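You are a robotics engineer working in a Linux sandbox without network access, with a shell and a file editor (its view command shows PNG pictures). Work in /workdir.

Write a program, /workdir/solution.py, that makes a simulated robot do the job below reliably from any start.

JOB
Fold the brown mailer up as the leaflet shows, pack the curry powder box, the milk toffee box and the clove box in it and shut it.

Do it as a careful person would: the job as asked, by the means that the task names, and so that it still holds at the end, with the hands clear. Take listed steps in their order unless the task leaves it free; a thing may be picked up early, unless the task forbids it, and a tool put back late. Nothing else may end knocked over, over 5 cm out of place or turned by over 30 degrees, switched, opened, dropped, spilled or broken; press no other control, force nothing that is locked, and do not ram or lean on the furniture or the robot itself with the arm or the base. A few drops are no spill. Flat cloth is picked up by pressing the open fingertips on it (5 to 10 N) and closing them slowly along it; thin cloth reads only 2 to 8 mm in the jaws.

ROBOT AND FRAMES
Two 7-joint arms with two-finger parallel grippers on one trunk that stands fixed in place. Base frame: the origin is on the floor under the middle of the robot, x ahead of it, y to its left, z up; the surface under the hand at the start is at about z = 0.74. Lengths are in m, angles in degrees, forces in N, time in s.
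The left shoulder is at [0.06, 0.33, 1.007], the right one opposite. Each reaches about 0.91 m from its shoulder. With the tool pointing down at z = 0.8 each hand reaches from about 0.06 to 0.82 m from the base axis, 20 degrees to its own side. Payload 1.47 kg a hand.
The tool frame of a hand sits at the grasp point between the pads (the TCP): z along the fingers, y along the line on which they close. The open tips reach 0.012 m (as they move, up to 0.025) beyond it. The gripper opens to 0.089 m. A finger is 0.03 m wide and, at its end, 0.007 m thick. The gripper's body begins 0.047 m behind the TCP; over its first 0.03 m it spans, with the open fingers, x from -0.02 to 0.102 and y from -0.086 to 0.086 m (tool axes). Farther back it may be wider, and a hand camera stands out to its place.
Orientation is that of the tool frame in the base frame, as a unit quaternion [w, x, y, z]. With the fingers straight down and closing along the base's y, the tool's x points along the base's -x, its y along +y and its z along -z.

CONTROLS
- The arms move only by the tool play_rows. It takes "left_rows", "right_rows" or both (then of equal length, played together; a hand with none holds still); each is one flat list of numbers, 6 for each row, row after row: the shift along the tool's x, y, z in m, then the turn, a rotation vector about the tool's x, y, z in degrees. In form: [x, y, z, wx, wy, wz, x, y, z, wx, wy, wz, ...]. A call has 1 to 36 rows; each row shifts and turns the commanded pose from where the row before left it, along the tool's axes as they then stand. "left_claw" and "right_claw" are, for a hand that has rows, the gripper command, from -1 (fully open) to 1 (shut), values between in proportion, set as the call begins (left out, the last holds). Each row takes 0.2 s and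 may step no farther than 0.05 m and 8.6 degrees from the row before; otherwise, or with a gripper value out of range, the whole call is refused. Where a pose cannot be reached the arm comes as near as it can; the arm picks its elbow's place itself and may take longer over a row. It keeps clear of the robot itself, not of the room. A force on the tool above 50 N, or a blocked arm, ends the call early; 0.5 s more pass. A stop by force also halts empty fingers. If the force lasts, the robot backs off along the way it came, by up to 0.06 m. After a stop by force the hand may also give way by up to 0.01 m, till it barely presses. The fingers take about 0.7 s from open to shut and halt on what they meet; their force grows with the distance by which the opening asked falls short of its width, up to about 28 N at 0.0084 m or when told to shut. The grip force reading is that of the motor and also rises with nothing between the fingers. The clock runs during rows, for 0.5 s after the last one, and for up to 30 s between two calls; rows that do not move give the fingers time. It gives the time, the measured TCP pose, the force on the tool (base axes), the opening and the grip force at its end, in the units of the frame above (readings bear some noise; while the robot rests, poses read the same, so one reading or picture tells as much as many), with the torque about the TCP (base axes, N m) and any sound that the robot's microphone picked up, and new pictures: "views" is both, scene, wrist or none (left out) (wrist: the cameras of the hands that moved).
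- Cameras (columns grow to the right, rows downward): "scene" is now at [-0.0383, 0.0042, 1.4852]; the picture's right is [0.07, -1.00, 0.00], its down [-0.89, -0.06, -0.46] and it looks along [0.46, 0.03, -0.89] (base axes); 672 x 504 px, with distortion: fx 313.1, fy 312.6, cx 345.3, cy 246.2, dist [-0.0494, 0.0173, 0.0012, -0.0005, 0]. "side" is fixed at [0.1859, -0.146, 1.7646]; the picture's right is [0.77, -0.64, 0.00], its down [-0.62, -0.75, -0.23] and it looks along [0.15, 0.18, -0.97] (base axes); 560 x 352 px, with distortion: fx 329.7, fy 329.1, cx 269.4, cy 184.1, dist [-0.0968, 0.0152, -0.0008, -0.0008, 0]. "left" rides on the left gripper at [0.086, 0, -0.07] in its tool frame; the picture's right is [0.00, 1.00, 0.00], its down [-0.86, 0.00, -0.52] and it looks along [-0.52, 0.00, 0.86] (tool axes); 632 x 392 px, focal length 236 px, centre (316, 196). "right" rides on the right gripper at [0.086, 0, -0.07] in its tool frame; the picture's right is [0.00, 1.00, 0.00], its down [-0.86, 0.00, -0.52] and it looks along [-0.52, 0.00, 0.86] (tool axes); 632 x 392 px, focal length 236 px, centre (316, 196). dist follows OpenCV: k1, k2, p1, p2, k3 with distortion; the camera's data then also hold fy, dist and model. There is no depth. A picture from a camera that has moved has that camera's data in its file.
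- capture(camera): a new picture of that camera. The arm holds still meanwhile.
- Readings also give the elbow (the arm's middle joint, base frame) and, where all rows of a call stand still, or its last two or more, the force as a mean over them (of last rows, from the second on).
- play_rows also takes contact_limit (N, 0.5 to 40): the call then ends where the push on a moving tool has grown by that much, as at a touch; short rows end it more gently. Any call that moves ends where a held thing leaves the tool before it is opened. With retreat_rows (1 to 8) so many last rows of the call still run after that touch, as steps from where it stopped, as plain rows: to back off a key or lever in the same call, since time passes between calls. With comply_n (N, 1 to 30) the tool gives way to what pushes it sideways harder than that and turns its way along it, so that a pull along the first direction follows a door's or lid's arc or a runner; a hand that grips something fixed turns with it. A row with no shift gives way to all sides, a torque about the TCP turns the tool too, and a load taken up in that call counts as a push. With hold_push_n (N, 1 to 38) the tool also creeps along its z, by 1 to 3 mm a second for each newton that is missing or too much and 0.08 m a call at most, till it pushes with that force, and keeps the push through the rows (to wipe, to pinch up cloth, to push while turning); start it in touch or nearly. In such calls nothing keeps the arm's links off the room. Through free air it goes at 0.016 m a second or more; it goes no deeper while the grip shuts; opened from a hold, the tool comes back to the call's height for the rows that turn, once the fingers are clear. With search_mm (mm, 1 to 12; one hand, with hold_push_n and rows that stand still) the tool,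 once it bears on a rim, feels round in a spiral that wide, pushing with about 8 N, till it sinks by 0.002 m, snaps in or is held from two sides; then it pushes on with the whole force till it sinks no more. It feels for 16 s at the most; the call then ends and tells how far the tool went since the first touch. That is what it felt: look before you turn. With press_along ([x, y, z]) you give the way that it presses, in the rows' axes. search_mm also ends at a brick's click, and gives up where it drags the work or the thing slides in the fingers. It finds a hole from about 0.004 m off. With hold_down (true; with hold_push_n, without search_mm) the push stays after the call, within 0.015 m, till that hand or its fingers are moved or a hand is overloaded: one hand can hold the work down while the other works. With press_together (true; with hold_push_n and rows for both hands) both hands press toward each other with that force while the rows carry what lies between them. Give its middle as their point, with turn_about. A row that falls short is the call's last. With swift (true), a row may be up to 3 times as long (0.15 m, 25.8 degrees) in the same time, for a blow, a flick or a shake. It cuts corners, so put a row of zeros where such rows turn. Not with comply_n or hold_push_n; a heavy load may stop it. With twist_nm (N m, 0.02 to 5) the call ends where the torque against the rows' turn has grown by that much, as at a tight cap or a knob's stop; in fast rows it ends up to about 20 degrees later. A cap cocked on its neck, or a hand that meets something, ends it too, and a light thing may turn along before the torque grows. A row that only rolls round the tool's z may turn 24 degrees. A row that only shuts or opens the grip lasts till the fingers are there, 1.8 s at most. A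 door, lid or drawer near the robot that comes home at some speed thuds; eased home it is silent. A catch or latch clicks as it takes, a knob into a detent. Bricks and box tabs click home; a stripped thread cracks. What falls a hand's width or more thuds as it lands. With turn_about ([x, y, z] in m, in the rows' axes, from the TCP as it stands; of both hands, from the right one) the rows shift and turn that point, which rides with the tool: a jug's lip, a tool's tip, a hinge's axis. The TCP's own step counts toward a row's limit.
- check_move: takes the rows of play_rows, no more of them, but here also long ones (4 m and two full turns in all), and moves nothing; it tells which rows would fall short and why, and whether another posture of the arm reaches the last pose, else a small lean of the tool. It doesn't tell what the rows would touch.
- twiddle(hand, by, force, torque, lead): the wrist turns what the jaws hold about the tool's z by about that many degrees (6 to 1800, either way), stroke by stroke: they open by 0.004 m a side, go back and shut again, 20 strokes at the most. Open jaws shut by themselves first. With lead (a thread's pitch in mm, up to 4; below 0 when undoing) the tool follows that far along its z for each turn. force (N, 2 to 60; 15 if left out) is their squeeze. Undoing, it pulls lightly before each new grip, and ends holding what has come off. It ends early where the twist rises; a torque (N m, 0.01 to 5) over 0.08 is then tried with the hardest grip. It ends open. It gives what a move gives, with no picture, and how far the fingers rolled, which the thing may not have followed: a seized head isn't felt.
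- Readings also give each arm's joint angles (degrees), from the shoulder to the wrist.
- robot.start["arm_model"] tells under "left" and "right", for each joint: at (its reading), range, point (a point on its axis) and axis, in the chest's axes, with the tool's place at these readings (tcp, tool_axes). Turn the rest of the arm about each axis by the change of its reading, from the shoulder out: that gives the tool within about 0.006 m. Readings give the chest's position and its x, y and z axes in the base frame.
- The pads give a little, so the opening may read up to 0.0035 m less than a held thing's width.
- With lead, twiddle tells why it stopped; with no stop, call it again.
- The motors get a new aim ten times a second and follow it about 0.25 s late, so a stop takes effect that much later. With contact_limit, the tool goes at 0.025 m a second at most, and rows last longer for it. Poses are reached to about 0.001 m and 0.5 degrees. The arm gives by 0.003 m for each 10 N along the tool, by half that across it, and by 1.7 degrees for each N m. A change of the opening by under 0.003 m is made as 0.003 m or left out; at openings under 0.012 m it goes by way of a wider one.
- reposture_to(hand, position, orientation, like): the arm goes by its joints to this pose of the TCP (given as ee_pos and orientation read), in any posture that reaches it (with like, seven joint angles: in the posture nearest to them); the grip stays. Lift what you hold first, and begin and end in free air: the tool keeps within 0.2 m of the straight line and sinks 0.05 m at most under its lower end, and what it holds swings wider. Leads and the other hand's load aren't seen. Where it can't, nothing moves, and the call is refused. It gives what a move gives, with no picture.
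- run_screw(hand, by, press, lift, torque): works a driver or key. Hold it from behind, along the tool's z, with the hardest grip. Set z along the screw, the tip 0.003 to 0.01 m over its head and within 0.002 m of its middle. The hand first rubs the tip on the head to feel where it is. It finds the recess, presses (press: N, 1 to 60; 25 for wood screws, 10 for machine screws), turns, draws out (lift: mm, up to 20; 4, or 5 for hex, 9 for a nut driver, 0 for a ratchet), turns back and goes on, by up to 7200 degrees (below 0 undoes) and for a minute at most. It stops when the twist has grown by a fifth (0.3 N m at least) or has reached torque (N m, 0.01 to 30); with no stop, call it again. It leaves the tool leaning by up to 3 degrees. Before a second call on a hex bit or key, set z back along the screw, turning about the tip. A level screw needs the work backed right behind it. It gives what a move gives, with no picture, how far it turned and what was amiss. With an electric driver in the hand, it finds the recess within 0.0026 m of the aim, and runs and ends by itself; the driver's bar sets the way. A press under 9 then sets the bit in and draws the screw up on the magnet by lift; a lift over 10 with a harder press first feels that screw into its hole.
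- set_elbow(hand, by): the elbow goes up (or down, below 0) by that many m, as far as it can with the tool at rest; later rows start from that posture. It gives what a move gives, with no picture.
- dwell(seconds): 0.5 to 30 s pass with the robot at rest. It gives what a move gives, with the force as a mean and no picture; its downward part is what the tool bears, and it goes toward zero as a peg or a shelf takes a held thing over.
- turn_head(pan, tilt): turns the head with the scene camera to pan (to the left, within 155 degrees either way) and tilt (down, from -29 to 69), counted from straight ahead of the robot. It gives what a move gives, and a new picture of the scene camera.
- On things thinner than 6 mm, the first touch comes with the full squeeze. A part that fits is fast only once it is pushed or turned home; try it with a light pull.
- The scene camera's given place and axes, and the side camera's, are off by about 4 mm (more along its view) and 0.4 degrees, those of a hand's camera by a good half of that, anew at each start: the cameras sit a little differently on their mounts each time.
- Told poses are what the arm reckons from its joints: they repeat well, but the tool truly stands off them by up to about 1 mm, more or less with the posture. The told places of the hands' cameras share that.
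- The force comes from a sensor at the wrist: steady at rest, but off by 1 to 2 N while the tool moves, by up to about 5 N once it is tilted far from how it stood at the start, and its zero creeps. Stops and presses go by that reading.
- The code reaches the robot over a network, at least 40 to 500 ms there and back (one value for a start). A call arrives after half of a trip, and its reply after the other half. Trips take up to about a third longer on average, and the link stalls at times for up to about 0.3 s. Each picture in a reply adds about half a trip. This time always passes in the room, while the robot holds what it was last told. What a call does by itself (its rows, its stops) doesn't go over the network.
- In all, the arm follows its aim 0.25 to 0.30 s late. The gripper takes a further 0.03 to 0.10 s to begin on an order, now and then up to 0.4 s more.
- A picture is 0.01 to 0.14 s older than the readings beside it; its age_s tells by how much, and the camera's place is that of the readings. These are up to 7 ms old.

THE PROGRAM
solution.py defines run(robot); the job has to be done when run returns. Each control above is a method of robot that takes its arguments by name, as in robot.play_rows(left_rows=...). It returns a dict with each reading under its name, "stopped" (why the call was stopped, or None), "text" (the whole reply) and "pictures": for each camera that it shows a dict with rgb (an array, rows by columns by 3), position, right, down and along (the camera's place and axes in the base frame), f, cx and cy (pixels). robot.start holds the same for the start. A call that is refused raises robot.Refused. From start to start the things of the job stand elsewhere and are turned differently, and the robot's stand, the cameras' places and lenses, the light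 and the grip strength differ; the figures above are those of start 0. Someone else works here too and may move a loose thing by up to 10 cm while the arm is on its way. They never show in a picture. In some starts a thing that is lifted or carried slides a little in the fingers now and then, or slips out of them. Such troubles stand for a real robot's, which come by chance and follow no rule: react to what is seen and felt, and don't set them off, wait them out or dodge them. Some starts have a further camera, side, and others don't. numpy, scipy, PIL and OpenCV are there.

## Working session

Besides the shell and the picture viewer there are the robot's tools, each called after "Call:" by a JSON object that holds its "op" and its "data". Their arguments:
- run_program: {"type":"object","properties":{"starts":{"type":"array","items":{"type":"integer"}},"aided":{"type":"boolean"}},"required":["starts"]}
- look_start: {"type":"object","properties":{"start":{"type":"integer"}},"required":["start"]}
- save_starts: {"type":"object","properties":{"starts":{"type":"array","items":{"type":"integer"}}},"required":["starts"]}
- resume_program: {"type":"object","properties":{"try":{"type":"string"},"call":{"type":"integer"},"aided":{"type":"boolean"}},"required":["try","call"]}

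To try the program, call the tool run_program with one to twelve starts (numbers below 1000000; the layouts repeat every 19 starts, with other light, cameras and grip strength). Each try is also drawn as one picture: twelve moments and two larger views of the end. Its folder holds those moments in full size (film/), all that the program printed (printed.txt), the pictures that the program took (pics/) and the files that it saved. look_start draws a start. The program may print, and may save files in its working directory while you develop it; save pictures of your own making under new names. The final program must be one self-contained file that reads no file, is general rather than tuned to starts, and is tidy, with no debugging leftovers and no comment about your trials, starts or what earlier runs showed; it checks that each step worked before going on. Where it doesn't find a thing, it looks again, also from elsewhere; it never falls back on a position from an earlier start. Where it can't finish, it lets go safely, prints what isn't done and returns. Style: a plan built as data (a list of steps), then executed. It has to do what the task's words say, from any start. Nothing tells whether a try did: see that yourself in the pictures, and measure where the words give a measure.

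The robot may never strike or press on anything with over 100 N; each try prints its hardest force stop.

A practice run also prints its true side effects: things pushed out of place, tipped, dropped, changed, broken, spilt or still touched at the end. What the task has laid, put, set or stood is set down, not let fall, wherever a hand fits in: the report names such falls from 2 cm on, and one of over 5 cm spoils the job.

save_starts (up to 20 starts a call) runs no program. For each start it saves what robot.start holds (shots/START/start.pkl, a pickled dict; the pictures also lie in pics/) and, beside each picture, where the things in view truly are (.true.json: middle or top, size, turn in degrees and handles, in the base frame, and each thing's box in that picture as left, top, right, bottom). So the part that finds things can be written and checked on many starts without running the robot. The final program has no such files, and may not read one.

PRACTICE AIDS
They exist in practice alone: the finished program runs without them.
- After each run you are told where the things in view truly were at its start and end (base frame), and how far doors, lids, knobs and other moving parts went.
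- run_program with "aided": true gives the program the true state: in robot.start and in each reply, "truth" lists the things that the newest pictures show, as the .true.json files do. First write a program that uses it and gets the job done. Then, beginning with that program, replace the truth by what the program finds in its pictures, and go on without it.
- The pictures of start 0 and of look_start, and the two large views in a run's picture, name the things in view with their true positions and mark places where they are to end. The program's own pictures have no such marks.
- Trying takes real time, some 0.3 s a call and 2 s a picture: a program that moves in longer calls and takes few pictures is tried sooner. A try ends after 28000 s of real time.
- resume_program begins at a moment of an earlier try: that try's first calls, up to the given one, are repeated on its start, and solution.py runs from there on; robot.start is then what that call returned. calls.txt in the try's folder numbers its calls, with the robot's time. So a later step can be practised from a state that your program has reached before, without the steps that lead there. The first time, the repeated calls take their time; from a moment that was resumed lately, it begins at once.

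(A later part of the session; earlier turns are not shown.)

Call:
{"op": "run_program", "data": {"starts": [0,1,2,3,4,5,7,10,11,12,14,16], "aided": true}}

```text
start 0: the program ran to its end; ended at 819 s after 494 calls; force stops 0; side effects: none; picture: runs/058_start0/film.png
truly, at the start (base frame, m): brown mailer middle [0.329, 0.158, 0.741], turned -57.0 degrees; curry powder box middle [0.385, -0.202, 0.75], turned 142.0 degrees; brown mailer inside top [0.332, 0.16, 0.743], turned -57.0 degrees; milk toffee box middle [0.482, -0.196, 0.749], turned 102.0 degrees; clove box middle [0.242, -0.149, 0.749], turned -91.0 degrees; cup lid middle [0.567, -0.35, 0.746], turned 90.0 degrees; cup lid middle [0.485, -0.372, 0.746], turned 90.0 degrees; cup lid middle [0.481, -0.454, 0.746], turned 90.0 degrees; box cover middle [0.65, -0.502, 0.767], turned 90.0 degrees; cup lid middle [0.485, -0.535, 0.746], turned 90.0 degrees; brown mailer back wall middle [0.402, 0.205, 0.741], turned to -0.0 degrees (shut 90.0, open 0.0); brown mailer lid middle [0.473, 0.252, 0.741], turned to -0.0 degrees (shut 90.0, open 0.0); brown mailer right back ear middle [0.465, 0.106, 0.741], turned to 0.0 degrees (shut 90.0, open 0.0); brown mailer right lid wing middle [0.532, 0.162, 0.741], turned to 0.0 degrees (shut 90.0, open 0.0); brown mailer right outer wall middle [0.398, 0.052, 0.741], turned to -0.0 degrees (shut 90.0, open 0.0); brown mailer left back ear middle [0.337, 0.303, 0.741], turned to 0.0 degrees (shut 90.0, open 0.0)
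truly, at the end (base frame, m): brown mailer middle [0.664, 0.158, 0.742], turned -84.0 degrees; curry powder box middle [0.385, -0.202, 0.75], turned 142.0 degrees; brown mailer inside top [0.668, 0.158, 0.743], turned -84.0 degrees; milk toffee box middle [0.482, -0.196, 0.749], turned 102.0 degrees; clove box middle [0.242, -0.149, 0.749], turned -91.0 degrees; brown mailer left lid wing middle [0.654, 0.264, 0.818], turned to 0.2 degrees (shut 90.0, open 0.0); brown mailer tuck flap middle [0.595, 0.151, 0.854], turned to -30.8 degrees (shut 90.0, open 0.0); brown mailer lid middle [0.666, 0.158, 0.818], turned to 71.2 degrees (shut 90.0, open 0.0); brown mailer left back ear middle [0.708, 0.28, 0.771], turned to -2.7 degrees (shut 90.0, open 0.0); brown mailer right lid wing middle [0.676, 0.051, 0.818], turned to 1.4 degrees (shut 90.0, open 0.0); brown mailer left front ear middle [0.572, 0.266, 0.758], turned to -4.3 degrees (shut 90.0, open 0.0); brown mailer left wall top middle [0.648, 0.317, 0.742], turned to 0.0 degrees (shut 90.0, open 0.0); brown mailer left outer wall middle [0.651, 0.283, 0.742], turned to 0.0 degrees (shut 90.0, open 0.0); brown mailer left inner wall middle [0.644, 0.35, 0.742], turned to 0.0 degrees (shut 90.0, open 0.0); press spindle middle [0.495, 0.455, 0.789], turned 0.0 degrees; brown mailer back wall middle [0.719, 0.163, 0.772], turned to 92.2 degrees (shut 90.0, open 0.0)
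truly, parts that move: brown mailer back wall turns from 90 (shut) to 0 (open) degrees: -0 at the start, -0 to 144.8 on the way, 92.2 at the end; brown mailer lid turns from 90 (shut) to 0 (open) degrees: -0 at the start, -0.1 to 114.3 on the way, 71.2 at the end; brown mailer right back ear turns from 90 (shut) to 0 (open) degrees: 0 at the start, -18.7 to 1.7 on the way, -1.6 at the end; brown mailer right lid wing turns from 90 (shut) to 0 (open) degrees: 0 at the start, 0 to 3.7 on the way, 1.4 at the end; brown mailer right outer wall turns from 90 (shut) to 0 (open) degrees: -0 at the start, -1.9 to 1.7 on the way, 0.1 at the end; brown mailer left back ear turns from 90 (shut) to 0 (open) degrees: 0 at the start, -18.7 to 0.1 on the way, -2.7 at the end; brown mailer left lid wing turns from 90 (shut) to 0 (open) degrees: 0 at the start, 0 to 0.5 on the way, 0.2 at the end; brown mailer right front ear turns from 90 (shut) to 0 (open) degrees: -0 at the start, -22.4 to -0 on the way, -4.3 at the end

start 1: the program ran to its end; ended at 1188 s after 608 calls; force stops 0; side effects: none; picture: runs/058_start1/film.png
truly, at the start (base frame, m): brown mailer middle [0.395, 0.163, 0.741], turned -125.0 degrees; curry powder box middle [0.577, -0.196, 0.75], turned -175.0 degrees; brown mailer inside top [0.398, 0.161, 0.743], turned -125.0 degrees; milk toffee box middle [0.464, -0.135, 0.749], turned 69.0 degrees; clove box middle [0.366, -0.2, 0.749], turned 35.0 degrees; cup lid middle [0.567, -0.35, 0.746], turned 90.0 degrees; cup lid middle [0.485, -0.372, 0.746], turned 90.0 degrees; brown mailer right lid wing middle [0.477, -0.023, 0.741], turned to 0.0 degrees (shut 90.0, open 0.0); cup lid middle [0.481, -0.454, 0.746], turned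 90.0 degrees; brown mailer back wall middle [0.467, 0.113, 0.741], turned to -0.0 degrees (shut 90.0, open 0.0); brown mailer left outer wall middle [0.467, 0.267, 0.741], turned to -0.0 degrees (shut 90.0, open 0.0); brown mailer left back ear middle [0.532, 0.211, 0.741], turned to 0.0 degrees (shut 90.0, open 0.0); brown mailer front wall middle [0.324, 0.212, 0.741], turned to 0.0 degrees (shut 90.0, open 0.0); brown mailer left wall top middle [0.486, 0.295, 0.741], turned to 0.0 degrees (shut 90.0, open 0.0); brown mailer left front ear middle [0.391, 0.308, 0.741], turned to -0.0 degrees (shut 90.0, open 0.0); brown mailer tuck flap middle [0.604, 0.019, 0.741], turned to -0.0 degrees (shut 90.0, open 0.0)
truly, at the end (base frame, m): brown mailer middle [0.407, 0.132, 0.741], turned -101.0 degrees; curry powder box middle [0.423, 0.188, 0.753], turned 168.0 degrees; brown mailer inside top [0.411, 0.132, 0.743], turned -101.0 degrees; milk toffee box middle [0.396, 0.077, 0.752], turned 170.0 degrees; clove box middle [0.409, 0.134, 0.752], turned 168.0 degrees; brown mailer left wall top middle [0.425, 0.223, 0.802], turned to 91.2 degrees (shut 90.0, open 0.0); brown mailer right wall top middle [0.389, 0.041, 0.802], turned to 93.5 degrees (shut 90.0, open 0.0); brown mailer left lid wing middle [0.424, 0.215, 0.778], turned to 89.0 degrees (shut 90.0, open 0.0); brown mailer right lid wing middle [0.391, 0.049, 0.778], turned to 89.0 degrees (shut 90.0, open 0.0); brown mailer left outer wall middle [0.426, 0.226, 0.772], turned to 89.6 degrees (shut 90.0, open 0.0); brown mailer right outer wall middle [0.388, 0.038, 0.772], turned to 89.6 degrees (shut 90.0, open 0.0); brown mailer left inner wall middle [0.424, 0.219, 0.772], turned to 88.1 degrees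 (shut 90.0, open 0.0); brown mailer right front ear middle [0.358, 0.048, 0.771], turned to 89.5 degrees (shut 90.0, open 0.0); brown mailer left front ear middle [0.394, 0.229, 0.771], turned to 89.5 degrees (shut 90.0, open 0.0); brown mailer right inner wall middle [0.39, 0.045, 0.772], turned to 85.8 degrees (shut 90.0, open 0.0); brown mailer left back ear middle [0.455, 0.217, 0.77], turned to 89.5 degrees (shut 90.0, open 0.0)
truly, parts that move: brown mailer right lid wing turns from 90 (shut) to 0 (open) degrees: 0 at the start, 0 to 140.8 on the way, 89 at the end; brown mailer back wall turns from 90 (shut) to 0 (open) degrees: -0 at the start, -0 to 146.6 on the way, 91.2 at the end; brown mailer left outer wall turns from 90 (shut) to 0 (open) degrees: -0 at the start, -0 to 90.5 on the way, 89.6 at the end; brown mailer left back ear turns from 90 (shut) to 0 (open) degrees: 0 at the start, -23.3 to 131 on the way, 89.5 at the end; brown mailer front wall turns from 90 (shut) to 0 (open) degrees: 0 at the start, 0 to 142.1 on the way, 89.2 at the end; brown mailer left wall top turns from 90 (shut) to 0 (open) degrees: 0 at the start, 0 to 98.1 on the way, 91.2 at the end; brown mailer left front ear turns from 90 (shut) to 0 (open) degrees: -0 at the start, -15 to 138.9 on the way, 89.5 at the end; brown mailer tuck flap turns from 90 (shut) to 0 (open) degrees: -0 at the start, -0.5 to 120.8 on the way, 88.4 at the end

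start 2: the program ran to its end; ended at 627 s after 281 calls; force stops 0; side effects: none; picture: runs/058_start2/film.png
truly, at the start (base frame, m): brown mailer middle [0.31, 0.188, 0.741], turned -72.0 degrees; curry powder box middle [0.281, -0.125, 0.75], turned -23.0 degrees; brown mailer inside top [0.314, 0.189, 0.743], turned -72.0 degrees; milk toffee box middle [0.381, -0.119, 0.749], turned -111.0 degrees; clove box middle [0.472, -0.105, 0.749], turned 95.0 degrees; cup lid middle [0.567, -0.3, 0.746], turned 90.0 degrees; brown mailer tuck flap middle [0.551, 0.268, 0.741], turned to -0.0 degrees (shut 90.0, open 0.0); cup lid middle [0.485, -0.322, 0.746], turned 90.0 degrees; brown mailer lid middle [0.473, 0.243, 0.741], turned to -0.0 degrees (shut 90.0, open 0.0); cup lid middle [0.481, -0.404, 0.746], turned 90.0 degrees; brown mailer left lid wing middle [0.44, 0.344, 0.741], turned to 0.0 degrees (shut 90.0, open 0.0); box cover middle [0.65, -0.452, 0.767], turned 90.0 degrees; brown mailer right lid wing middle [0.508, 0.141, 0.741], turned to 0.0 degrees (shut 90.0, open 0.0); brown mailer back wall middle [0.392, 0.216, 0.741], turned to -0.0 degrees (shut 90.0, open 0.0); press spindle middle [0.495, 0.505, 0.789], turned 0.0 degrees; cup lid middle [0.485, -0.485, 0.746], turned 90.0 degrees
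truly, at the end (base frame, m): brown mailer middle [0.348, 0.19, 0.741], turned -90.0 degrees; curry powder box middle [0.281, -0.125, 0.75], turned -23.0 degrees; brown mailer inside top [0.352, 0.19, 0.743], turned -90.0 degrees; milk toffee box middle [0.381, -0.119, 0.749], turned -111.0 degrees; clove box middle [0.472, -0.105, 0.749], turned 95.0 degrees; brown mailer left lid wing middle [0.427, 0.297, 0.856], turned to 0.0 degrees (shut 90.0, open 0.0); brown mailer tuck flap middle [0.443, 0.19, 0.935], turned to 1.2 degrees (shut 90.0, open 0.0); brown mailer left front ear middle [0.313, 0.286, 0.773], turned to 80.6 degrees (shut 90.0, open 0.0); brown mailer left back ear middle [0.386, 0.287, 0.775], turned to 78.2 degrees (shut 90.0, open 0.0); brown mailer right lid wing middle [0.427, 0.083, 0.856], turned to 0.3 degrees (shut 90.0, open 0.0); brown mailer lid middle [0.427, 0.19, 0.855], turned to 0.4 degrees (shut 90.0, open 0.0); brown mailer left wall top middle [0.348, 0.35, 0.742], turned to -0.0 degrees (shut 90.0, open 0.0); brown mailer left outer wall middle [0.348, 0.316, 0.742], turned to 0.3 degrees (shut 90.0, open 0.0); brown mailer left inner wall middle [0.348, 0.384, 0.742], turned to -0.0 degrees (shut 90.0, open 0.0); brown mailer front wall middle [0.288, 0.19, 0.772], turned to 84.0 degrees (shut 90.0, open 0.0); brown mailer back wall middle [0.411, 0.19, 0.772], turned to 78.4 degrees (shut 90.0, open 0.0)
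truly, parts that move: brown mailer tuck flap turns from 90 (shut) to 0 (open) degrees: -0 at the start, -0 to 4.2 on the way, 1.2 at the end; brown mailer lid turns from 90 (shut) to 0 (open) degrees: -0 at the start, -0.1 to 13.5 on the way, 0.4 at the end; brown mailer left lid wing turns from 90 (shut) to 0 (open) degrees: 0 at the start, 0 to 0.1 on the way, 0 at the end; brown mailer right lid wing turns from 90 (shut) to 0 (open) degrees: 0 at the start, 0 to 0.3 on the way, 0.3 at the end; brown mailer back wall turns from 90 (shut) to 0 (open) degrees: -0 at the start, -0.1 to 146.4 on the way, 78.4 at the end; brown mailer left inner wall turns from 90 (shut) to 0 (open) degrees: 0 at the start, 0 to 0 on the way, -0 at the end; brown mailer right inner wall turns from 90 (shut) to 0 (open) degrees: 0 at the start, 0 to 1.6 on the way, 0.7 at the end; brown mailer left wall top turns from 90 (shut) to 0 (open) degrees: 0 at the start, 0 to 0 on the way, -0 at the end

start 3: the program ran to its end; ended at 1681 s after 792 calls; force stops 0; side effects: none; picture: runs/058_start3/film.png
truly, at the start (base frame, m): brown mailer middle [0.341, 0.214, 0.741], turned -70.0 degrees; curry powder box middle [0.281, -0.033, 0.75], turned -108.0 degrees; brown mailer inside top [0.345, 0.215, 0.743], turned -70.0 degrees; milk toffee box middle [0.473, -0.087, 0.749], turned 85.0 degrees; clove box middle [0.355, -0.175, 0.749], turned 33.0 degrees; brown mailer right inner wall middle [0.407, 0.032, 0.741], turned to 0.0 degrees (shut 90.0, open 0.0); brown mailer back wall middle [0.423, 0.243, 0.741], turned to -0.0 degrees (shut 90.0, open 0.0); brown mailer right wall top middle [0.396, 0.063, 0.741], turned to 0.0 degrees (shut 90.0, open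 0.0); brown mailer right back ear middle [0.462, 0.132, 0.741], turned to 0.0 degrees (shut 90.0, open 0.0); cup lid middle [0.485, -0.322, 0.746], turned 90.0 degrees; brown mailer lid middle [0.504, 0.272, 0.741], turned to -0.0 degrees (shut 90.0, open 0.0); brown mailer right outer wall middle [0.384, 0.095, 0.741], turned to -0.0 degrees (shut 90.0, open 0.0); cup lid middle [0.567, -0.3, 0.746], turned 90.0 degrees; brown mailer right lid wing middle [0.54, 0.172, 0.741], turned to 0.0 degrees (shut 90.0, open 0.0); brown mailer left back ear middle [0.382, 0.353, 0.741], turned to 0.0 degrees (shut 90.0, open 0.0); brown mailer front wall middle [0.26, 0.185, 0.741], turned to 0.0 degrees (shut 90.0, open 0.0)
truly, at the end (base frame, m): brown mailer middle [0.373, 0.161, 0.741], turned -88.0 degrees; curry powder box middle [0.379, 0.222, 0.753], turned 1.0 degrees; brown mailer inside top [0.377, 0.161, 0.743], turned -88.0 degrees; milk toffee box middle [0.384, 0.104, 0.752], turned -177.0 degrees; clove box middle [0.384, 0.163, 0.752], turned -177.0 degrees; brown mailer tuck flap middle [0.386, 0.162, 0.919], turned to 62.1 degrees (shut 90.0, open 0.0); brown mailer right lid wing middle [0.401, 0.075, 0.854], turned to 83.8 degrees (shut 90.0, open 0.0); brown mailer left lid wing middle [0.396, 0.251, 0.854], turned to 77.5 degrees (shut 90.0, open 0.0); brown mailer right wall top middle [0.376, 0.068, 0.803], turned to 83.4 degrees (shut 90.0, open 0.0); brown mailer lid middle [0.421, 0.163, 0.857], turned to 9.6 degrees (shut 90.0, open 0.0); brown mailer left wall top middle [0.371, 0.254, 0.802], turned to 93.9 degrees (shut 90.0, open 0.0); brown mailer right outer wall middle [0.376, 0.065, 0.772], turned to 89.6 degrees (shut 90.0, open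 0.0); brown mailer right inner wall middle [0.376, 0.072, 0.773], turned to 95.9 degrees (shut 90.0, open 0.0); brown mailer right front ear middle [0.345, 0.068, 0.771], turned to 89.5 degrees (shut 90.0, open 0.0); brown mailer left outer wall middle [0.371, 0.257, 0.772], turned to 89.6 degrees (shut 90.0, open 0.0); brown mailer left inner wall middle [0.371, 0.25, 0.772], turned to 85.4 degrees (shut 90.0, open 0.0)
truly, parts that move: brown mailer right inner wall turns from 90 (shut) to 0 (open) degrees: 0 at the start, 0 to 109.1 on the way, 95.9 at the end; brown mailer back wall turns from 90 (shut) to 0 (open) degrees: -0 at the start, -0.1 to 146.6 on the way, 90 at the end; brown mailer right wall top turns from 90 (shut) to 0 (open) degrees: 0 at the start, -1.1 to 98.7 on the way, 83.4 at the end; brown mailer right back ear turns from 90 (shut) to 0 (open) degrees: 0 at the start, -23.4 to 133.9 on the way, 89.5 at the end; brown mailer lid turns from 90 (shut) to 0 (open) degrees: -0 at the start, -0.8 to 27 on the way, 9.6 at the end; brown mailer right outer wall turns from 90 (shut) to 0 (open) degrees: -0 at the start, -2.1 to 90.4 on the way, 89.6 at the end; brown mailer right lid wing turns from 90 (shut) to 0 (open) degrees: 0 at the start, -1.1 to 143.6 on the way, 83.8 at the end; brown mailer left back ear turns from 90 (shut) to 0 (open) degrees: 0 at the start, -23.4 to 132.9 on the way, 89.5 at the end

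start 4: the program ran to its end; ended at 1570 s after 784 calls; force stops 0; side effects: none; picture: runs/058_start4/film.png
truly, at the start (base frame, m): brown mailer middle [0.438, 0.212, 0.741], turned -113.0 degrees; curry powder box middle [0.377, -0.115, 0.75], turned -113.0 degrees; brown mailer inside top [0.442, 0.21, 0.743], turned -113.0 degrees; milk toffee box middle [0.469, -0.125, 0.749], turned -71.0 degrees; clove box middle [0.556, -0.093, 0.749], turned 137.0 degrees; brown mailer front wall middle [0.358, 0.245, 0.741], turned to 0.0 degrees (shut 90.0, open 0.0); brown mailer back wall middle [0.518, 0.178, 0.741], turned to -0.0 degrees (shut 90.0, open 0.0); brown mailer right front ear middle [0.314, 0.136, 0.741], turned to -0.0 degrees (shut 90.0, open 0.0); brown mailer left front ear middle [0.404, 0.353, 0.741], turned to -0.0 degrees (shut 90.0, open 0.0); brown mailer right outer wall middle [0.389, 0.095, 0.741], turned to -0.0 degrees (shut 90.0, open 0.0); brown mailer left outer wall middle [0.487, 0.329, 0.741], turned to -0.0 degrees (shut 90.0, open 0.0); brown mailer right wall top middle [0.376, 0.064, 0.741], turned to 0.0 degrees (shut 90.0, open 0.0); brown mailer left wall top middle [0.5, 0.36, 0.741], turned to 0.0 degrees (shut 90.0, open 0.0); brown mailer right back ear middle [0.472, 0.07, 0.741], turned to 0.0 degrees (shut 90.0, open 0.0); brown mailer left back ear middle [0.562, 0.287, 0.741], turned to 0.0 degrees (shut 90.0, open 0.0); brown mailer right inner wall middle [0.363, 0.033, 0.741], turned to 0.0 degrees (shut 90.0, open 0.0)
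truly, at the end (base frame, m): brown mailer middle [0.341, 0.162, 0.741], turned -95.0 degrees; curry powder box middle [0.353, 0.222, 0.753], turned -7.0 degrees; brown mailer inside top [0.345, 0.162, 0.743], turned -95.0 degrees; milk toffee box middle [0.336, 0.1, 0.752], turned -3.0 degrees; clove box middle [0.341, 0.162, 0.752], turned 176.0 degrees; brown mailer tuck flap middle [0.351, 0.162, 0.917], turned to 65.5 degrees (shut 90.0, open 0.0); brown mailer left lid wing middle [0.372, 0.247, 0.853], turned to 83.0 degrees (shut 90.0, open 0.0); brown mailer right lid wing middle [0.358, 0.074, 0.853], turned to 83.1 degrees (shut 90.0, open 0.0); brown mailer left wall top middle [0.348, 0.255, 0.803], turned to 90.4 degrees (shut 90.0, open 0.0); brown mailer lid middle [0.387, 0.159, 0.856], turned to 11.0 degrees (shut 90.0, open 0.0); brown mailer left front ear middle [0.317, 0.257, 0.771], turned to 89.5 degrees (shut 90.0, open 0.0); brown mailer right wall top middle [0.334, 0.07, 0.802], turned to 90.9 degrees (shut 90.0, open 0.0); brown mailer front wall middle [0.284, 0.167, 0.772], turned to 89.4 degrees (shut 90.0, open 0.0); brown mailer left inner wall middle [0.348, 0.251, 0.772], turned to 88.9 degrees (shut 90.0, open 0.0); brown mailer left outer wall middle [0.349, 0.258, 0.772], turned to 89.5 degrees (shut 90.0, open 0.0); brown mailer right front ear middle [0.302, 0.073, 0.771], turned to 89.5 degrees (shut 90.0, open 0.0)
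truly, parts that move: brown mailer front wall turns from 90 (shut) to 0 (open) degrees: 0 at the start, 0 to 141.2 on the way, 89.4 at the end; brown mailer back wall turns from 90 (shut) to 0 (open) degrees: -0 at the start, -0.1 to 146.8 on the way, 89.8 at the end; brown mailer right front ear turns from 90 (shut) to 0 (open) degrees: -0 at the start, -13.2 to 136.8 on the way, 89.5 at the end; brown mailer left front ear turns from 90 (shut) to 0 (open) degrees: -0 at the start, -13.2 to 139.4 on the way, 89.5 at the end; brown mailer right outer wall turns from 90 (shut) to 0 (open) degrees: -0 at the start, -2.2 to 90.4 on the way, 89.5 at the end; brown mailer left outer wall turns from 90 (shut) to 0 (open) degrees: -0 at the start, -0 to 90.4 on the way, 89.5 at the end; brown mailer right wall top turns from 90 (shut) to 0 (open) degrees: 0 at the start, -1.1 to 98.8 on the way, 90.9 at the end; brown mailer left wall top turns from 90 (shut) to 0 (open) degrees: 0 at the start, 0 to 99.1 on the way, 90.4 at the end

start 5: the program ran to its end; ended at 1355 s after 679 calls; force stops 0; side effects: none; picture: runs/058_start5/film.png
truly, at the start (base frame, m): brown mailer middle [0.365, 0.168, 0.741], turned -102.0 degrees; curry powder box middle [0.295, -0.126, 0.75], turned 116.0 degrees; brown mailer inside top [0.369, 0.167, 0.743], turned -102.0 degrees; milk toffee box middle [0.62, -0.108, 0.749], turned -75.0 degrees; clove box middle [0.452, -0.088, 0.749], turned -144.0 degrees; cup lid middle [0.485, -0.322, 0.746], turned 90.0 degrees; cup lid middle [0.567, -0.3, 0.746], turned 90.0 degrees; brown mailer right inner wall middle [0.325, -0.021, 0.741], turned to 0.0 degrees (shut 90.0, open 0.0); brown mailer left outer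 wall middle [0.391, 0.292, 0.741], turned to -0.0 degrees (shut 90.0, open 0.0); brown mailer left back ear middle [0.473, 0.265, 0.741], turned to 0.0 degrees (shut 90.0, open 0.0); brown mailer back wall middle [0.451, 0.15, 0.741], turned to -0.0 degrees (shut 90.0, open 0.0); brown mailer right wall top middle [0.332, 0.011, 0.741], turned to 0.0 degrees (shut 90.0, open 0.0); brown mailer right back ear middle [0.425, 0.035, 0.741], turned to 0.0 degrees (shut 90.0, open 0.0); cup lid middle [0.481, -0.404, 0.746], turned 90.0 degrees; brown mailer left wall top middle [0.399, 0.325, 0.741], turned to 0.0 degrees (shut 90.0, open 0.0); brown mailer right lid wing middle [0.512, 0.028, 0.741], turned to 0.0 degrees (shut 90.0, open 0.0)
truly, at the end (base frame, m): brown mailer middle [0.401, 0.157, 0.741], turned -92.0 degrees; curry powder box middle [0.406, 0.212, 0.753], turned 177.0 degrees; brown mailer inside top [0.405, 0.157, 0.743], turned -92.0 degrees; milk toffee box middle [0.4, 0.1, 0.752], turned 2.0 degrees; clove box middle [0.401, 0.157, 0.752], turned -2.0 degrees; brown mailer tuck flap middle [0.435, 0.156, 0.925], turned to 61.1 degrees (shut 90.0, open 0.0); brown mailer left lid wing middle [0.438, 0.244, 0.858], turned to 80.8 degrees (shut 90.0, open 0.0); brown mailer right lid wing middle [0.434, 0.068, 0.858], turned to 81.5 degrees (shut 90.0, open 0.0); brown mailer left wall top middle [0.404, 0.25, 0.803], turned to 87.2 degrees (shut 90.0, open 0.0); brown mailer right wall top middle [0.399, 0.064, 0.803], turned to 84.4 degrees (shut 90.0, open 0.0); brown mailer lid middle [0.458, 0.155, 0.857], turned to 0.4 degrees (shut 90.0, open 0.0); brown mailer left outer wall middle [0.404, 0.253, 0.772], turned to 89.5 degrees (shut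 90.0, open 0.0); brown mailer right outer wall middle [0.398, 0.061, 0.772], turned to 89.6 degrees (shut 90.0, open 0.0); brown mailer right inner wall middle [0.399, 0.068, 0.773], turned to 94.8 degrees (shut 90.0, open 0.0); brown mailer left inner wall middle [0.403, 0.246, 0.773], turned to 92.1 degrees (shut 90.0, open 0.0); brown mailer left front ear middle [0.372, 0.25, 0.771], turned to 89.5 degrees (shut 90.0, open 0.0)
truly, parts that move: brown mailer right inner wall turns from 90 (shut) to 0 (open) degrees: 0 at the start, 0 to 108.8 on the way, 94.8 at the end; brown mailer left outer wall turns from 90 (shut) to 0 (open) degrees: -0 at the start, -0 to 90.4 on the way, 89.5 at the end; brown mailer left back ear turns from 90 (shut) to 0 (open) degrees: 0 at the start, -24.3 to 133.4 on the way, 89.5 at the end; brown mailer back wall turns from 90 (shut) to 0 (open) degrees: -0 at the start, -0 to 146.9 on the way, 89.5 at the end; brown mailer right wall top turns from 90 (shut) to 0 (open) degrees: 0 at the start, -1.1 to 98.5 on the way, 84.4 at the end; brown mailer right back ear turns from 90 (shut) to 0 (open) degrees: 0 at the start, -24.3 to 132.6 on the way, 89.5 at the end; brown mailer left wall top turns from 90 (shut) to 0 (open) degrees: 0 at the start, 0 to 99 on the way, 87.2 at the end; brown mailer right lid wing turns from 90 (shut) to 0 (open) degrees: 0 at the start, 0 to 139.8 on the way, 81.5 at the end

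start 7: the program ran to its end; ended at 1474 s after 777 calls; force stops 0; side effects: none; picture: runs/058_start7/film.png
truly, at the start (base frame, m): brown mailer middle [0.323, 0.092, 0.741], turned -88.0 degrees; curry powder box middle [0.294, -0.196, 0.75], turned -86.0 degrees; brown mailer inside top [0.327, 0.092, 0.743], turned -88.0 degrees; milk toffee box middle [0.381, -0.247, 0.749], turned 159.0 degrees; clove box middle [0.592, -0.241, 0.749], turned 134.0 degrees; brown mailer back wall middle [0.41, 0.095, 0.741], turned to -0.0 degrees (shut 90.0, open 0.0); brown mailer lid middle [0.495, 0.098, 0.741], turned to -0.0 degrees (shut 90.0, open 0.0); brown mailer left lid wing middle [0.492, 0.205, 0.741], turned to 0.0 degrees (shut 90.0, open 0.0); brown mailer left back ear middle [0.404, 0.212, 0.741], turned to 0.0 degrees (shut 90.0, open 0.0); brown mailer tuck flap middle [0.577, 0.101, 0.741], turned to -0.0 degrees (shut 90.0, open 0.0); brown mailer right lid wing middle [0.5, -0.009, 0.741], turned to 0.0 degrees (shut 90.0, open 0.0); brown mailer right back ear middle [0.413, -0.023, 0.741], turned to 0.0 degrees (shut 90.0, open 0.0); brown mailer left outer wall middle [0.318, 0.218, 0.741], turned to -0.0 degrees (shut 90.0, open 0.0); brown mailer right outer wall middle [0.328, -0.035, 0.741], turned to -0.0 degrees (shut 90.0, open 0.0); brown mailer left wall top middle [0.317, 0.252, 0.741], turned to 0.0 degrees (shut 90.0, open 0.0); brown mailer front wall middle [0.236, 0.088, 0.741], turned to -0.0 degrees (shut 90.0, open 0.0)
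truly, at the end (base frame, m): brown mailer middle [0.362, 0.095, 0.741], turned -90.0 degrees; curry powder box middle [0.367, 0.156, 0.753], turned -2.0 degrees; brown mailer inside top [0.366, 0.095, 0.743], turned -90.0 degrees; milk toffee box middle [0.358, 0.03, 0.752], turned 179.0 degrees; clove box middle [0.362, 0.095, 0.752], turned 179.0 degrees; brown mailer tuck flap middle [0.372, 0.095, 0.914], turned to 70.1 degrees (shut 90.0, open 0.0); brown mailer left lid wing middle [0.386, 0.182, 0.853], turned to 82.4 degrees (shut 90.0, open 0.0); brown mailer right lid wing middle [0.387, 0.008, 0.853], turned to 83.8 degrees (shut 90.0, open 0.0); brown mailer right wall top middle [0.362, 0.002, 0.802], turned to 90.6 degrees (shut 90.0, open 0.0); brown mailer left wall top middle [0.362, 0.188, 0.802], turned to 90.5 degrees (shut 90.0, open 0.0); brown mailer lid middle [0.409, 0.095, 0.856], turned to 11.0 degrees (shut 90.0, open 0.0); brown mailer right outer wall middle [0.362, -0.001, 0.772], turned to 89.5 degrees (shut 90.0, open 0.0); brown mailer left outer wall middle [0.362, 0.191, 0.772], turned to 89.5 degrees (shut 90.0, open 0.0); brown mailer right inner wall middle [0.362, 0.006, 0.772], turned to 88.7 degrees (shut 90.0, open 0.0); brown mailer right front ear middle [0.331, 0.002, 0.771], turned to 89.5 degrees (shut 90.0, open 0.0); brown mailer left inner wall middle [0.362, 0.184, 0.772], turned to 88.9 degrees (shut 90.0, open 0.0)
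truly, parts that move: brown mailer back wall turns from 90 (shut) to 0 (open) degrees: -0 at the start, -0 to 146.5 on the way, 89.8 at the end; brown mailer lid turns from 90 (shut) to 0 (open) degrees: -0 at the start, -1.1 to 29.4 on the way, 11 at the end; brown mailer left lid wing turns from 90 (shut) to 0 (open) degrees: 0 at the start, -0.1 to 141 on the way, 82.4 at the end; brown mailer left back ear turns from 90 (shut) to 0 (open) degrees: 0 at the start, -23.3 to 131.6 on the way, 89.5 at the end; brown mailer tuck flap turns from 90 (shut) to 0 (open) degrees: -0 at the start, -0.1 to 135.4 on the way, 70.1 at the end; brown mailer right lid wing turns from 90 (shut) to 0 (open) degrees: 0 at the start, 0 to 143.4 on the way, 83.8 at the end; brown mailer right back ear turns from 90 (shut) to 0 (open) degrees: 0 at the start, -23.3 to 136.1 on the way, 89.5 at the end; brown mailer left outer wall turns from 90 (shut) to 0 (open) degrees: -0 at the start, -0 to 90.4 on the way, 89.5 at the end

start 10: the program ran to its end; ended at 1247 s after 613 calls; force stops 0; side effects: none; picture: runs/058_start10/film.png
truly, at the start (base frame, m): brown mailer middle [0.397, 0.142, 0.741], turned -60.0 degrees; curry powder box middle [0.383, -0.155, 0.75], turned 84.0 degrees; brown mailer inside top [0.4, 0.144, 0.743], turned -60.0 degrees; milk toffee box middle [0.517, -0.117, 0.749], turned 173.0 degrees; clove box middle [0.527, -0.213, 0.749], turned -154.0 degrees; cup lid middle [0.617, -0.35, 0.746], turned 90.0 degrees; cup lid middle [0.535, -0.372, 0.746], turned 90.0 degrees; cup lid middle [0.531, -0.454, 0.746], turned 90.0 degrees; brown mailer back wall middle [0.473, 0.186, 0.741], turned to -0.0 degrees (shut 90.0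, open 0.0); brown mailer left back ear middle [0.413, 0.287, 0.741], turned to 0.0 degrees (shut 90.0, open 0.0); brown mailer left outer wall middle [0.334, 0.252, 0.741], turned to -0.0 degrees (shut 90.0, open 0.0); brown mailer lid middle [0.546, 0.228, 0.741], turned to -0.0 degrees (shut 90.0, open 0.0); brown mailer front wall middle [0.322, 0.099, 0.741], turned to 0.0 degrees (shut 90.0, open 0.0); brown mailer right back ear middle [0.53, 0.083, 0.741], turned to 0.0 degrees (shut 90.0, open 0.0); brown mailer right outer wall middle [0.46, 0.033, 0.741], turned to -0.0 degrees (shut 90.0, open 0.0); brown mailer left wall top middle [0.317, 0.281, 0.741], turned to 0.0 degrees (shut 90.0, open 0.0)
truly, at the end (base frame, m): brown mailer middle [0.393, 0.126, 0.741], turned -91.0 degrees; curry powder box middle [0.398, 0.183, 0.753], turned 179.0 degrees; brown mailer inside top [0.397, 0.126, 0.743], turned -91.0 degrees; milk toffee box middle [0.393, 0.072, 0.752], turned -180.0 degrees; clove box middle [0.393, 0.126, 0.752], turned -1.0 degrees; brown mailer left lid wing middle [0.39, 0.212, 0.814], turned to 88.2 degrees (shut 90.0, open 0.0); brown mailer right lid wing middle [0.388, 0.041, 0.814], turned to 88.2 degrees (shut 90.0, open 0.0); brown mailer tuck flap middle [0.33, 0.128, 0.855], turned to 50.7 degrees (shut 90.0, open 0.0); brown mailer left wall top middle [0.394, 0.219, 0.802], turned to 93.9 degrees (shut 90.0, open 0.0); brown mailer right wall top middle [0.391, 0.034, 0.802], turned to 94.0 degrees (shut 90.0, open 0.0); brown mailer lid middle [0.402, 0.126, 0.833], turned to 55.4 degrees (shut 90.0, open 0.0); brown mailer left outer wall middle [0.394, 0.222, 0.772], turned to 89.6 degrees (shut 90.0, open 0.0); brown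 mailer left front ear middle [0.363, 0.22, 0.77], turned to 89.5 degrees (shut 90.0, open 0.0); brown mailer left inner wall middle [0.394, 0.215, 0.772], turned to 85.4 degrees (shut 90.0, open 0.0); brown mailer right front ear middle [0.36, 0.034, 0.77], turned to 89.5 degrees (shut 90.0, open 0.0); brown mailer right outer wall middle [0.391, 0.03, 0.772], turned to 89.6 degrees (shut 90.0, open 0.0)
truly, parts that move: brown mailer back wall turns from 90 (shut) to 0 (open) degrees: -0 at the start, -0.1 to 146.7 on the way, 91.2 at the end; brown mailer left back ear turns from 90 (shut) to 0 (open) degrees: 0 at the start, -23.7 to 132 on the way, 89.5 at the end; brown mailer left outer wall turns from 90 (shut) to 0 (open) degrees: -0 at the start, -0 to 90.4 on the way, 89.6 at the end; brown mailer lid turns from 90 (shut) to 0 (open) degrees: -0 at the start, -1 to 86.7 on the way, 55.4 at the end; brown mailer front wall turns from 90 (shut) to 0 (open) degrees: 0 at the start, 0 to 143.5 on the way, 90.9 at the end; brown mailer right back ear turns from 90 (shut) to 0 (open) degrees: 0 at the start, -23.7 to 130.8 on the way, 89.5 at the end; brown mailer right outer wall turns from 90 (shut) to 0 (open) degrees: -0 at the start, -2.8 to 90.4 on the way, 89.6 at the end; brown mailer left wall top turns from 90 (shut) to 0 (open) degrees: 0 at the start, 0 to 99.2 on the way, 93.9 at the end

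start 11: the program ran to its end; ended at 1382 s after 632 calls; force stops 0; side effects: none; picture: runs/058_start11/film.png
truly, at the start (base frame, m): brown mailer middle [0.427, 0.208, 0.741], turned -82.0 degrees; curry powder box middle [0.334, -0.08, 0.75], turned -175.0 degrees; brown mailer inside top [0.431, 0.209, 0.743], turned -82.0 degrees; milk toffee box middle [0.37, -0.202, 0.749], turned 85.0 degrees; clove box middle [0.605, 0.03, 0.749], turned 93.0 degrees; brown mailer right inner wall middle [0.453, 0.016, 0.741], turned to 0.0 degrees (shut 90.0, open 0.0); cup lid middle [0.535, -0.322, 0.746], turned 90.0 degrees; brown mailer front wall middle [0.341, 0.197, 0.741], turned to 0.0 degrees (shut 90.0, open 0.0); brown mailer right wall top middle [0.449, 0.049, 0.741], turned to 0.0 degrees (shut 90.0, open 0.0); brown mailer left outer wall middle [0.41, 0.334, 0.741], turned to -0.0 degrees (shut 90.0, open 0.0); brown mailer left front ear middle [0.327, 0.313, 0.741], turned to -0.0 degrees (shut 90.0, open 0.0); brown mailer back wall middle [0.514, 0.22, 0.741], turned to -0.0 degrees (shut 90.0, open 0.0); cup lid middle [0.617, -0.3, 0.746], turned 90.0 degrees; brown mailer left wall top middle [0.406, 0.367, 0.741], turned to 0.0 degrees (shut 90.0, open 0.0); brown mailer left back ear middle [0.496, 0.336, 0.741], turned to 0.0 degrees (shut 90.0, open 0.0); brown mailer right outer wall middle [0.444, 0.083, 0.741], turned to -0.0 degrees (shut 90.0, open 0.0)
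truly, at the end (base frame, m): brown mailer middle [0.403, 0.17, 0.741], turned -91.0 degrees; curry powder box middle [0.404, 0.226, 0.753], turned 179.0 degrees; brown mailer inside top [0.407, 0.17, 0.743], turned -91.0 degrees; milk toffee box middle [0.404, 0.115, 0.752], turned -177.0 degrees; clove box middle [0.402, 0.172, 0.752], turned -180.0 degrees; brown mailer tuck flap middle [0.435, 0.169, 0.925], turned to 61.3 degrees (shut 90.0, open 0.0); brown mailer left lid wing middle [0.439, 0.257, 0.858], turned to 81.6 degrees (shut 90.0, open 0.0); brown mailer right lid wing middle [0.436, 0.082, 0.858], turned to 83.3 degrees (shut 90.0, open 0.0); brown mailer left wall top middle [0.405, 0.262, 0.803], turned to 85.3 degrees (shut 90.0, open 0.0); brown mailer right wall top middle [0.402, 0.077, 0.803], turned to 86.0 degrees (shut 90.0, open 0.0); brown mailer lid middle [0.46, 0.169, 0.857], turned to 1.0 degrees (shut 90.0, open 0.0); brown mailer left outer wall middle [0.405, 0.266, 0.772], turned to 89.6 degrees (shut 90.0, open 0.0); brown mailer left inner wall middle [0.405, 0.259, 0.773], turned to 94.0 degrees (shut 90.0, open 0.0); brown mailer right outer wall middle [0.402, 0.074, 0.772], turned to 89.6 degrees (shut 90.0, open 0.0); brown mailer left front ear middle [0.373, 0.263, 0.771], turned to 89.5 degrees (shut 90.0, open 0.0); brown mailer right inner wall middle [0.402, 0.081, 0.773], turned to 93.3 degrees (shut 90.0, open 0.0)
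truly, parts that move: brown mailer right inner wall turns from 90 (shut) to 0 (open) degrees: 0 at the start, 0 to 108.7 on the way, 93.3 at the end; brown mailer front wall turns from 90 (shut) to 0 (open) degrees: 0 at the start, 0 to 142 on the way, 89.7 at the end; brown mailer right wall top turns from 90 (shut) to 0 (open) degrees: 0 at the start, -1.1 to 99.3 on the way, 86 at the end; brown mailer left outer wall turns from 90 (shut) to 0 (open) degrees: -0 at the start, -0 to 90.4 on the way, 89.6 at the end; brown mailer left front ear turns from 90 (shut) to 0 (open) degrees: -0 at the start, -14.9 to 141.2 on the way, 89.5 at the end; brown mailer back wall turns from 90 (shut) to 0 (open) degrees: -0 at the start, -0 to 146.9 on the way, 89.6 at the end; brown mailer left wall top turns from 90 (shut) to 0 (open) degrees: 0 at the start, 0 to 99.2 on the way, 85.3 at the end; brown mailer left back ear turns from 90 (shut) to 0 (open) degrees: 0 at the start, -24.2 to 133.4 on the way, 89.5 at the end

start 12: the program ran to its end; ended at 1063 s after 500 calls; force stops 0; side effects: none; picture: runs/058_start12/film.png
truly, at the start (base frame, m): brown mailer middle [0.327, 0.093, 0.741], turned -85.0 degrees; curry powder box middle [0.603, -0.201, 0.75], turned 54.0 degrees; brown mailer inside top [0.331, 0.093, 0.743], turned -85.0 degrees; milk toffee box middle [0.497, -0.158, 0.749], turned 41.0 degrees; clove box middle [0.366, -0.199, 0.749], turned 42.0 degrees; brown mailer back wall middle [0.414, 0.101, 0.741], turned to -0.0 degrees (shut 90.0, open 0.0); brown mailer lid middle [0.499, 0.109, 0.741], turned to -0.0 degrees (shut 90.0, open 0.0); brown mailer left lid wing middle [0.49, 0.215, 0.741], turned to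 0.0 degrees (shut 90.0, open 0.0); brown mailer left back ear middle [0.402, 0.218, 0.741], turned to 0.0 degrees (shut 90.0, open 0.0); brown mailer tuck flap middle [0.58, 0.117, 0.741], turned to -0.0 degrees (shut 90.0, open 0.0); brown mailer right lid wing middle [0.51, 0.002, 0.741], turned to 0.0 degrees (shut 90.0, open 0.0); brown mailer right back ear middle [0.424, -0.016, 0.741], turned to 0.0 degrees (shut 90.0, open 0.0); brown mailer left outer wall middle [0.315, 0.219, 0.741], turned to -0.0 degrees (shut 90.0, open 0.0); cup lid middle [0.535, -0.372, 0.746], turned 90.0 degrees; brown mailer left wall top middle [0.312, 0.252, 0.741], turned to 0.0 degrees (shut 90.0, open 0.0); brown mailer right outer wall middle [0.339, -0.033, 0.741], turned to -0.0 degrees (shut 90.0, open 0.0)
truly, at the end (base frame, m): brown mailer middle [0.395, 0.148, 0.741], turned -90.0 degrees; curry powder box middle [0.603, -0.201, 0.75], turned 54.0 degrees; brown mailer inside top [0.399, 0.148, 0.743], turned -90.0 degrees; milk toffee box middle [0.497, -0.158, 0.749], turned 41.0 degrees; clove box middle [0.366, -0.199, 0.749], turned 42.0 degrees; brown mailer right lid wing middle [0.453, 0.041, 0.858], turned to 0.0 degrees (shut 90.0, open 0.0); brown mailer tuck flap middle [0.453, 0.148, 0.939], turned to 0.9 degrees (shut 90.0, open 0.0); brown mailer right wall top middle [0.395, 0.056, 0.803], turned to 80.8 degrees (shut 90.0, open 0.0); brown mailer left lid wing middle [0.453, 0.255, 0.858], turned to -0.1 degrees (shut 90.0, open 0.0); brown mailer lid middle [0.453, 0.148, 0.857], turned to 0.9 degrees (shut 90.0, open 0.0); brown mailer right outer wall middle [0.395, 0.052, 0.772], turned to 89.6 degrees (shut 90.0, open 0.0); brown mailer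 right inner wall middle [0.395, 0.06, 0.774], turned to 98.5 degrees (shut 90.0, open 0.0); brown mailer right front ear middle [0.363, 0.056, 0.771], turned to 89.5 degrees (shut 90.0, open 0.0); brown mailer right back ear middle [0.427, 0.056, 0.771], turned to 89.5 degrees (shut 90.0, open 0.0); brown mailer left wall top middle [0.396, 0.241, 0.803], turned to 83.2 degrees (shut 90.0, open 0.0); brown mailer front wall middle [0.338, 0.149, 0.772], turned to 89.1 degrees (shut 90.0, open 0.0)
truly, parts that move: brown mailer back wall turns from 90 (shut) to 0 (open) degrees: -0 at the start, -0 to 146 on the way, 89 at the end; brown mailer lid turns from 90 (shut) to 0 (open) degrees: -0 at the start, -0.1 to 14.3 on the way, 0.9 at the end; brown mailer left lid wing turns from 90 (shut) to 0 (open) degrees: 0 at the start, -0.1 to 0 on the way, -0.1 at the end; brown mailer left back ear turns from 90 (shut) to 0 (open) degrees: 0 at the start, -21.7 to 134.1 on the way, 89.5 at the end; brown mailer tuck flap turns from 90 (shut) to 0 (open) degrees: -0 at the start, -0 to 4.7 on the way, 0.9 at the end; brown mailer right lid wing turns from 90 (shut) to 0 (open) degrees: 0 at the start, 0 to 0 on the way, 0 at the end; brown mailer right back ear turns from 90 (shut) to 0 (open) degrees: 0 at the start, -21.7 to 136.4 on the way, 89.5 at the end; brown mailer left outer wall turns from 90 (shut) to 0 (open) degrees: -0 at the start, -0 to 90.4 on the way, 89.6 at the end

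start 14: the program ran to its end; ended at 1191 s after 590 calls; force stops 0; side effects: none; picture: runs/058_start14/film.png
truly, at the start (base frame, m): brown mailer middle [0.416, 0.275, 0.741], turned -85.0 degrees; curry powder box middle [0.339, -0.041, 0.75], turned 134.0 degrees; brown mailer inside top [0.42, 0.275, 0.743], turned -85.0 degrees; milk toffee box middle [0.583, 0.002, 0.749], turned 22.0 degrees; clove box middle [0.463, -0.034, 0.749], turned -103.0 degrees; brown mailer left outer wall middle [0.406, 0.401, 0.741], turned to -0.0 degrees (shut 90.0, open 0.0); brown mailer back wall middle [0.503, 0.282, 0.741], turned to -0.0 degrees (shut 90.0, open 0.0); brown mailer left back ear middle [0.492, 0.399, 0.741], turned to 0.0 degrees (shut 90.0, open 0.0); brown mailer front wall middle [0.329, 0.268, 0.741], turned to 0.0 degrees (shut 90.0, open 0.0); brown mailer left wall top middle [0.403, 0.435, 0.741], turned to 0.0 degrees (shut 90.0, open 0.0); brown mailer left front ear middle [0.321, 0.385, 0.741], turned to -0.0 degrees (shut 90.0, open 0.0); brown mailer left inner wall middle [0.401, 0.468, 0.741], turned to 0.0 degrees (shut 90.0, open 0.0); brown mailer right inner wall middle [0.431, 0.082, 0.741], turned to 0.0 degrees (shut 90.0, open 0.0); brown mailer lid middle [0.588, 0.289, 0.741], turned to -0.0 degrees (shut 90.0, open 0.0); brown mailer left lid wing middle [0.58, 0.395, 0.741], turned to 0.0 degrees (shut 90.0, open 0.0); brown mailer right outer wall middle [0.426, 0.149, 0.741], turned to -0.0 degrees (shut 90.0, open 0.0)
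truly, at the end (base frame, m): brown mailer middle [0.389, 0.206, 0.741], turned -91.0 degrees; curry powder box middle [0.392, 0.264, 0.753], turned 179.0 degrees; brown mailer inside top [0.393, 0.206, 0.743], turned -91.0 degrees; milk toffee box middle [0.39, 0.154, 0.752], turned 180.0 degrees; clove box middle [0.386, 0.207, 0.752], turned -1.0 degrees; brown mailer right wall top middle [0.388, 0.114, 0.803], turned to 86.8 degrees (shut 90.0, open 0.0); brown mailer left wall top middle [0.391, 0.299, 0.802], turned to 93.9 degrees (shut 90.0, open 0.0); brown mailer left lid wing middle [0.391, 0.291, 0.778], turned to 89.0 degrees (shut 90.0, open 0.0); brown mailer right lid wing middle [0.388, 0.122, 0.778], turned to 89.0 degrees (shut 90.0, open 0.0); brown mailer left outer wall middle [0.391, 0.302, 0.772], turned to 89.6 degrees (shut 90.0, open 0.0); brown mailer right outer wall middle [0.388, 0.11, 0.772], turned to 89.6 degrees (shut 90.0, open 0.0); brown mailer right inner wall middle [0.388, 0.118, 0.773], turned to 92.5 degrees (shut 90.0, open 0.0); brown mailer right front ear middle [0.356, 0.114, 0.771], turned to 89.5 degrees (shut 90.0, open 0.0); brown mailer left inner wall middle [0.391, 0.295, 0.772], turned to 85.4 degrees (shut 90.0, open 0.0); brown mailer left front ear middle [0.359, 0.3, 0.771], turned to 89.5 degrees (shut 90.0, open 0.0); brown mailer left back ear middle [0.422, 0.298, 0.77], turned to 89.5 degrees (shut 90.0, open 0.0)
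truly, parts that move: brown mailer left outer wall turns from 90 (shut) to 0 (open) degrees: -0 at the start, -0 to 90.4 on the way, 89.6 at the end; brown mailer back wall turns from 90 (shut) to 0 (open) degrees: -0 at the start, -0 to 146.3 on the way, 91.2 at the end; brown mailer left back ear turns from 90 (shut) to 0 (open) degrees: 0 at the start, -22.5 to 130.8 on the way, 89.5 at the end; brown mailer front wall turns from 90 (shut) to 0 (open) degrees: 0 at the start, 0 to 140.8 on the way, 89.2 at the end; brown mailer left wall top turns from 90 (shut) to 0 (open) degrees: 0 at the start, 0 to 99.1 on the way, 93.9 at the end; brown mailer left front ear turns from 90 (shut) to 0 (open) degrees: -0 at the start, -12.2 to 139.9 on the way, 89.5 at the end; brown mailer left inner wall turns from 90 (shut) to 0 (open) degrees: 0 at the start, 0 to 99.1 on the way, 85.4 at the end; brown mailer right inner wall turns from 90 (shut) to 0 (open) degrees: 0 at the start, 0 to 109.3 on the way, 92.5 at the end

start 16: the program ran to its end; ended at 1551 s after 781 calls; force stops 0; side effects: none; picture: runs/058_start16/film.png
truly, at the start (base frame, m): brown mailer middle [0.393, 0.182, 0.741], turned -68.0 degrees; curry powder box middle [0.267, -0.065, 0.75], turned 118.0 degrees; brown mailer inside top [0.397, 0.183, 0.743], turned -68.0 degrees; milk toffee box middle [0.37, -0.109, 0.749], turned 32.0 degrees; clove box middle [0.499, -0.144, 0.749], turned 53.0 degrees; brown mailer back wall middle [0.474, 0.214, 0.741], turned to -0.0 degrees (shut 90.0, open 0.0); brown mailer front wall middle [0.313, 0.149, 0.741], turned to 0.0 degrees (shut 90.0, open 0.0); brown mailer right outer wall middle [0.44, 0.064, 0.741],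 turned to 0.0 degrees (shut 90.0, open 0.0); brown mailer right back ear middle [0.516, 0.104, 0.741], turned to 0.0 degrees (shut 90.0, open 0.0); brown mailer left back ear middle [0.429, 0.322, 0.741], turned to 0.0 degrees (shut 90.0, open 0.0); brown mailer left outer wall middle [0.346, 0.299, 0.741], turned to -0.0 degrees (shut 90.0, open 0.0); brown mailer right inner wall middle [0.465, 0.002, 0.742], turned to 0.0 degrees (shut 90.0, open 0.0); brown mailer lid middle [0.553, 0.246, 0.741], turned to -0.0 degrees (shut 90.0, open 0.0); cup lid middle [0.485, -0.322, 0.746], turned 90.0 degrees; brown mailer right wall top middle [0.453, 0.033, 0.741], turned to -0.0 degrees (shut 90.0, open 0.0); brown mailer right front ear middle [0.357, 0.041, 0.741], turned to -0.0 degrees (shut 90.0, open 0.0)
truly, at the end (base frame, m): brown mailer middle [0.396, 0.191, 0.741], turned -110.0 degrees; curry powder box middle [0.412, 0.249, 0.753], turned 160.0 degrees; brown mailer inside top [0.4, 0.189, 0.743], turned -110.0 degrees; milk toffee box middle [0.372, 0.13, 0.752], turned 160.0 degrees; clove box middle [0.393, 0.188, 0.752], turned 161.0 degrees; brown mailer tuck flap middle [0.405, 0.187, 0.916], turned to 65.9 degrees (shut 90.0, open 0.0); brown mailer right lid wing middle [0.39, 0.1, 0.853], turned to 82.6 degrees (shut 90.0, open 0.0); brown mailer left lid wing middle [0.449, 0.264, 0.853], turned to 83.8 degrees (shut 90.0, open 0.0); brown mailer right wall top middle [0.365, 0.103, 0.803], turned to 90.3 degrees (shut 90.0, open 0.0); brown mailer left wall top middle [0.428, 0.278, 0.803], turned to 90.2 degrees (shut 90.0, open 0.0); brown mailer lid middle [0.44, 0.175, 0.856], turned to 10.8 degrees (shut 90.0, open 0.0); brown mailer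 right outer wall middle [0.364, 0.1, 0.772], turned to 89.5 degrees (shut 90.0, open 0.0); brown mailer left outer wall middle [0.429, 0.281, 0.772], turned to 89.5 degrees (shut 90.0, open 0.0); brown mailer right inner wall middle [0.366, 0.107, 0.772], turned to 89.1 degrees (shut 90.0, open 0.0); brown mailer right front ear middle [0.335, 0.114, 0.771], turned to 89.5 degrees (shut 90.0, open 0.0); brown mailer left inner wall middle [0.426, 0.274, 0.772], turned to 89.1 degrees (shut 90.0, open 0.0)
truly, parts that move: brown mailer back wall turns from 90 (shut) to 0 (open) degrees: -0 at the start, -0 to 146.7 on the way, 90 at the end; brown mailer front wall turns from 90 (shut) to 0 (open) degrees: 0 at the start, 0 to 143.8 on the way, 89.4 at the end; brown mailer right outer wall turns from 90 (shut) to 0 (open) degrees: 0 at the start, -1.7 to 90.4 on the way, 89.5 at the end; brown mailer right back ear turns from 90 (shut) to 0 (open) degrees: 0 at the start, -23.6 to 131.1 on the way, 89.5 at the end; brown mailer left back ear turns from 90 (shut) to 0 (open) degrees: 0 at the start, -23.6 to 132.9 on the way, 89.5 at the end; brown mailer left outer wall turns from 90 (shut) to 0 (open) degrees: -0 at the start, -0 to 90.4 on the way, 89.5 at the end; brown mailer right inner wall turns from 90 (shut) to 0 (open) degrees: 0 at the start, 0 to 109.1 on the way, 89.1 at the end; brown mailer lid turns from 90 (shut) to 0 (open) degrees: -0 at the start, -1.2 to 29.7 on the way, 10.8 at the end
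```

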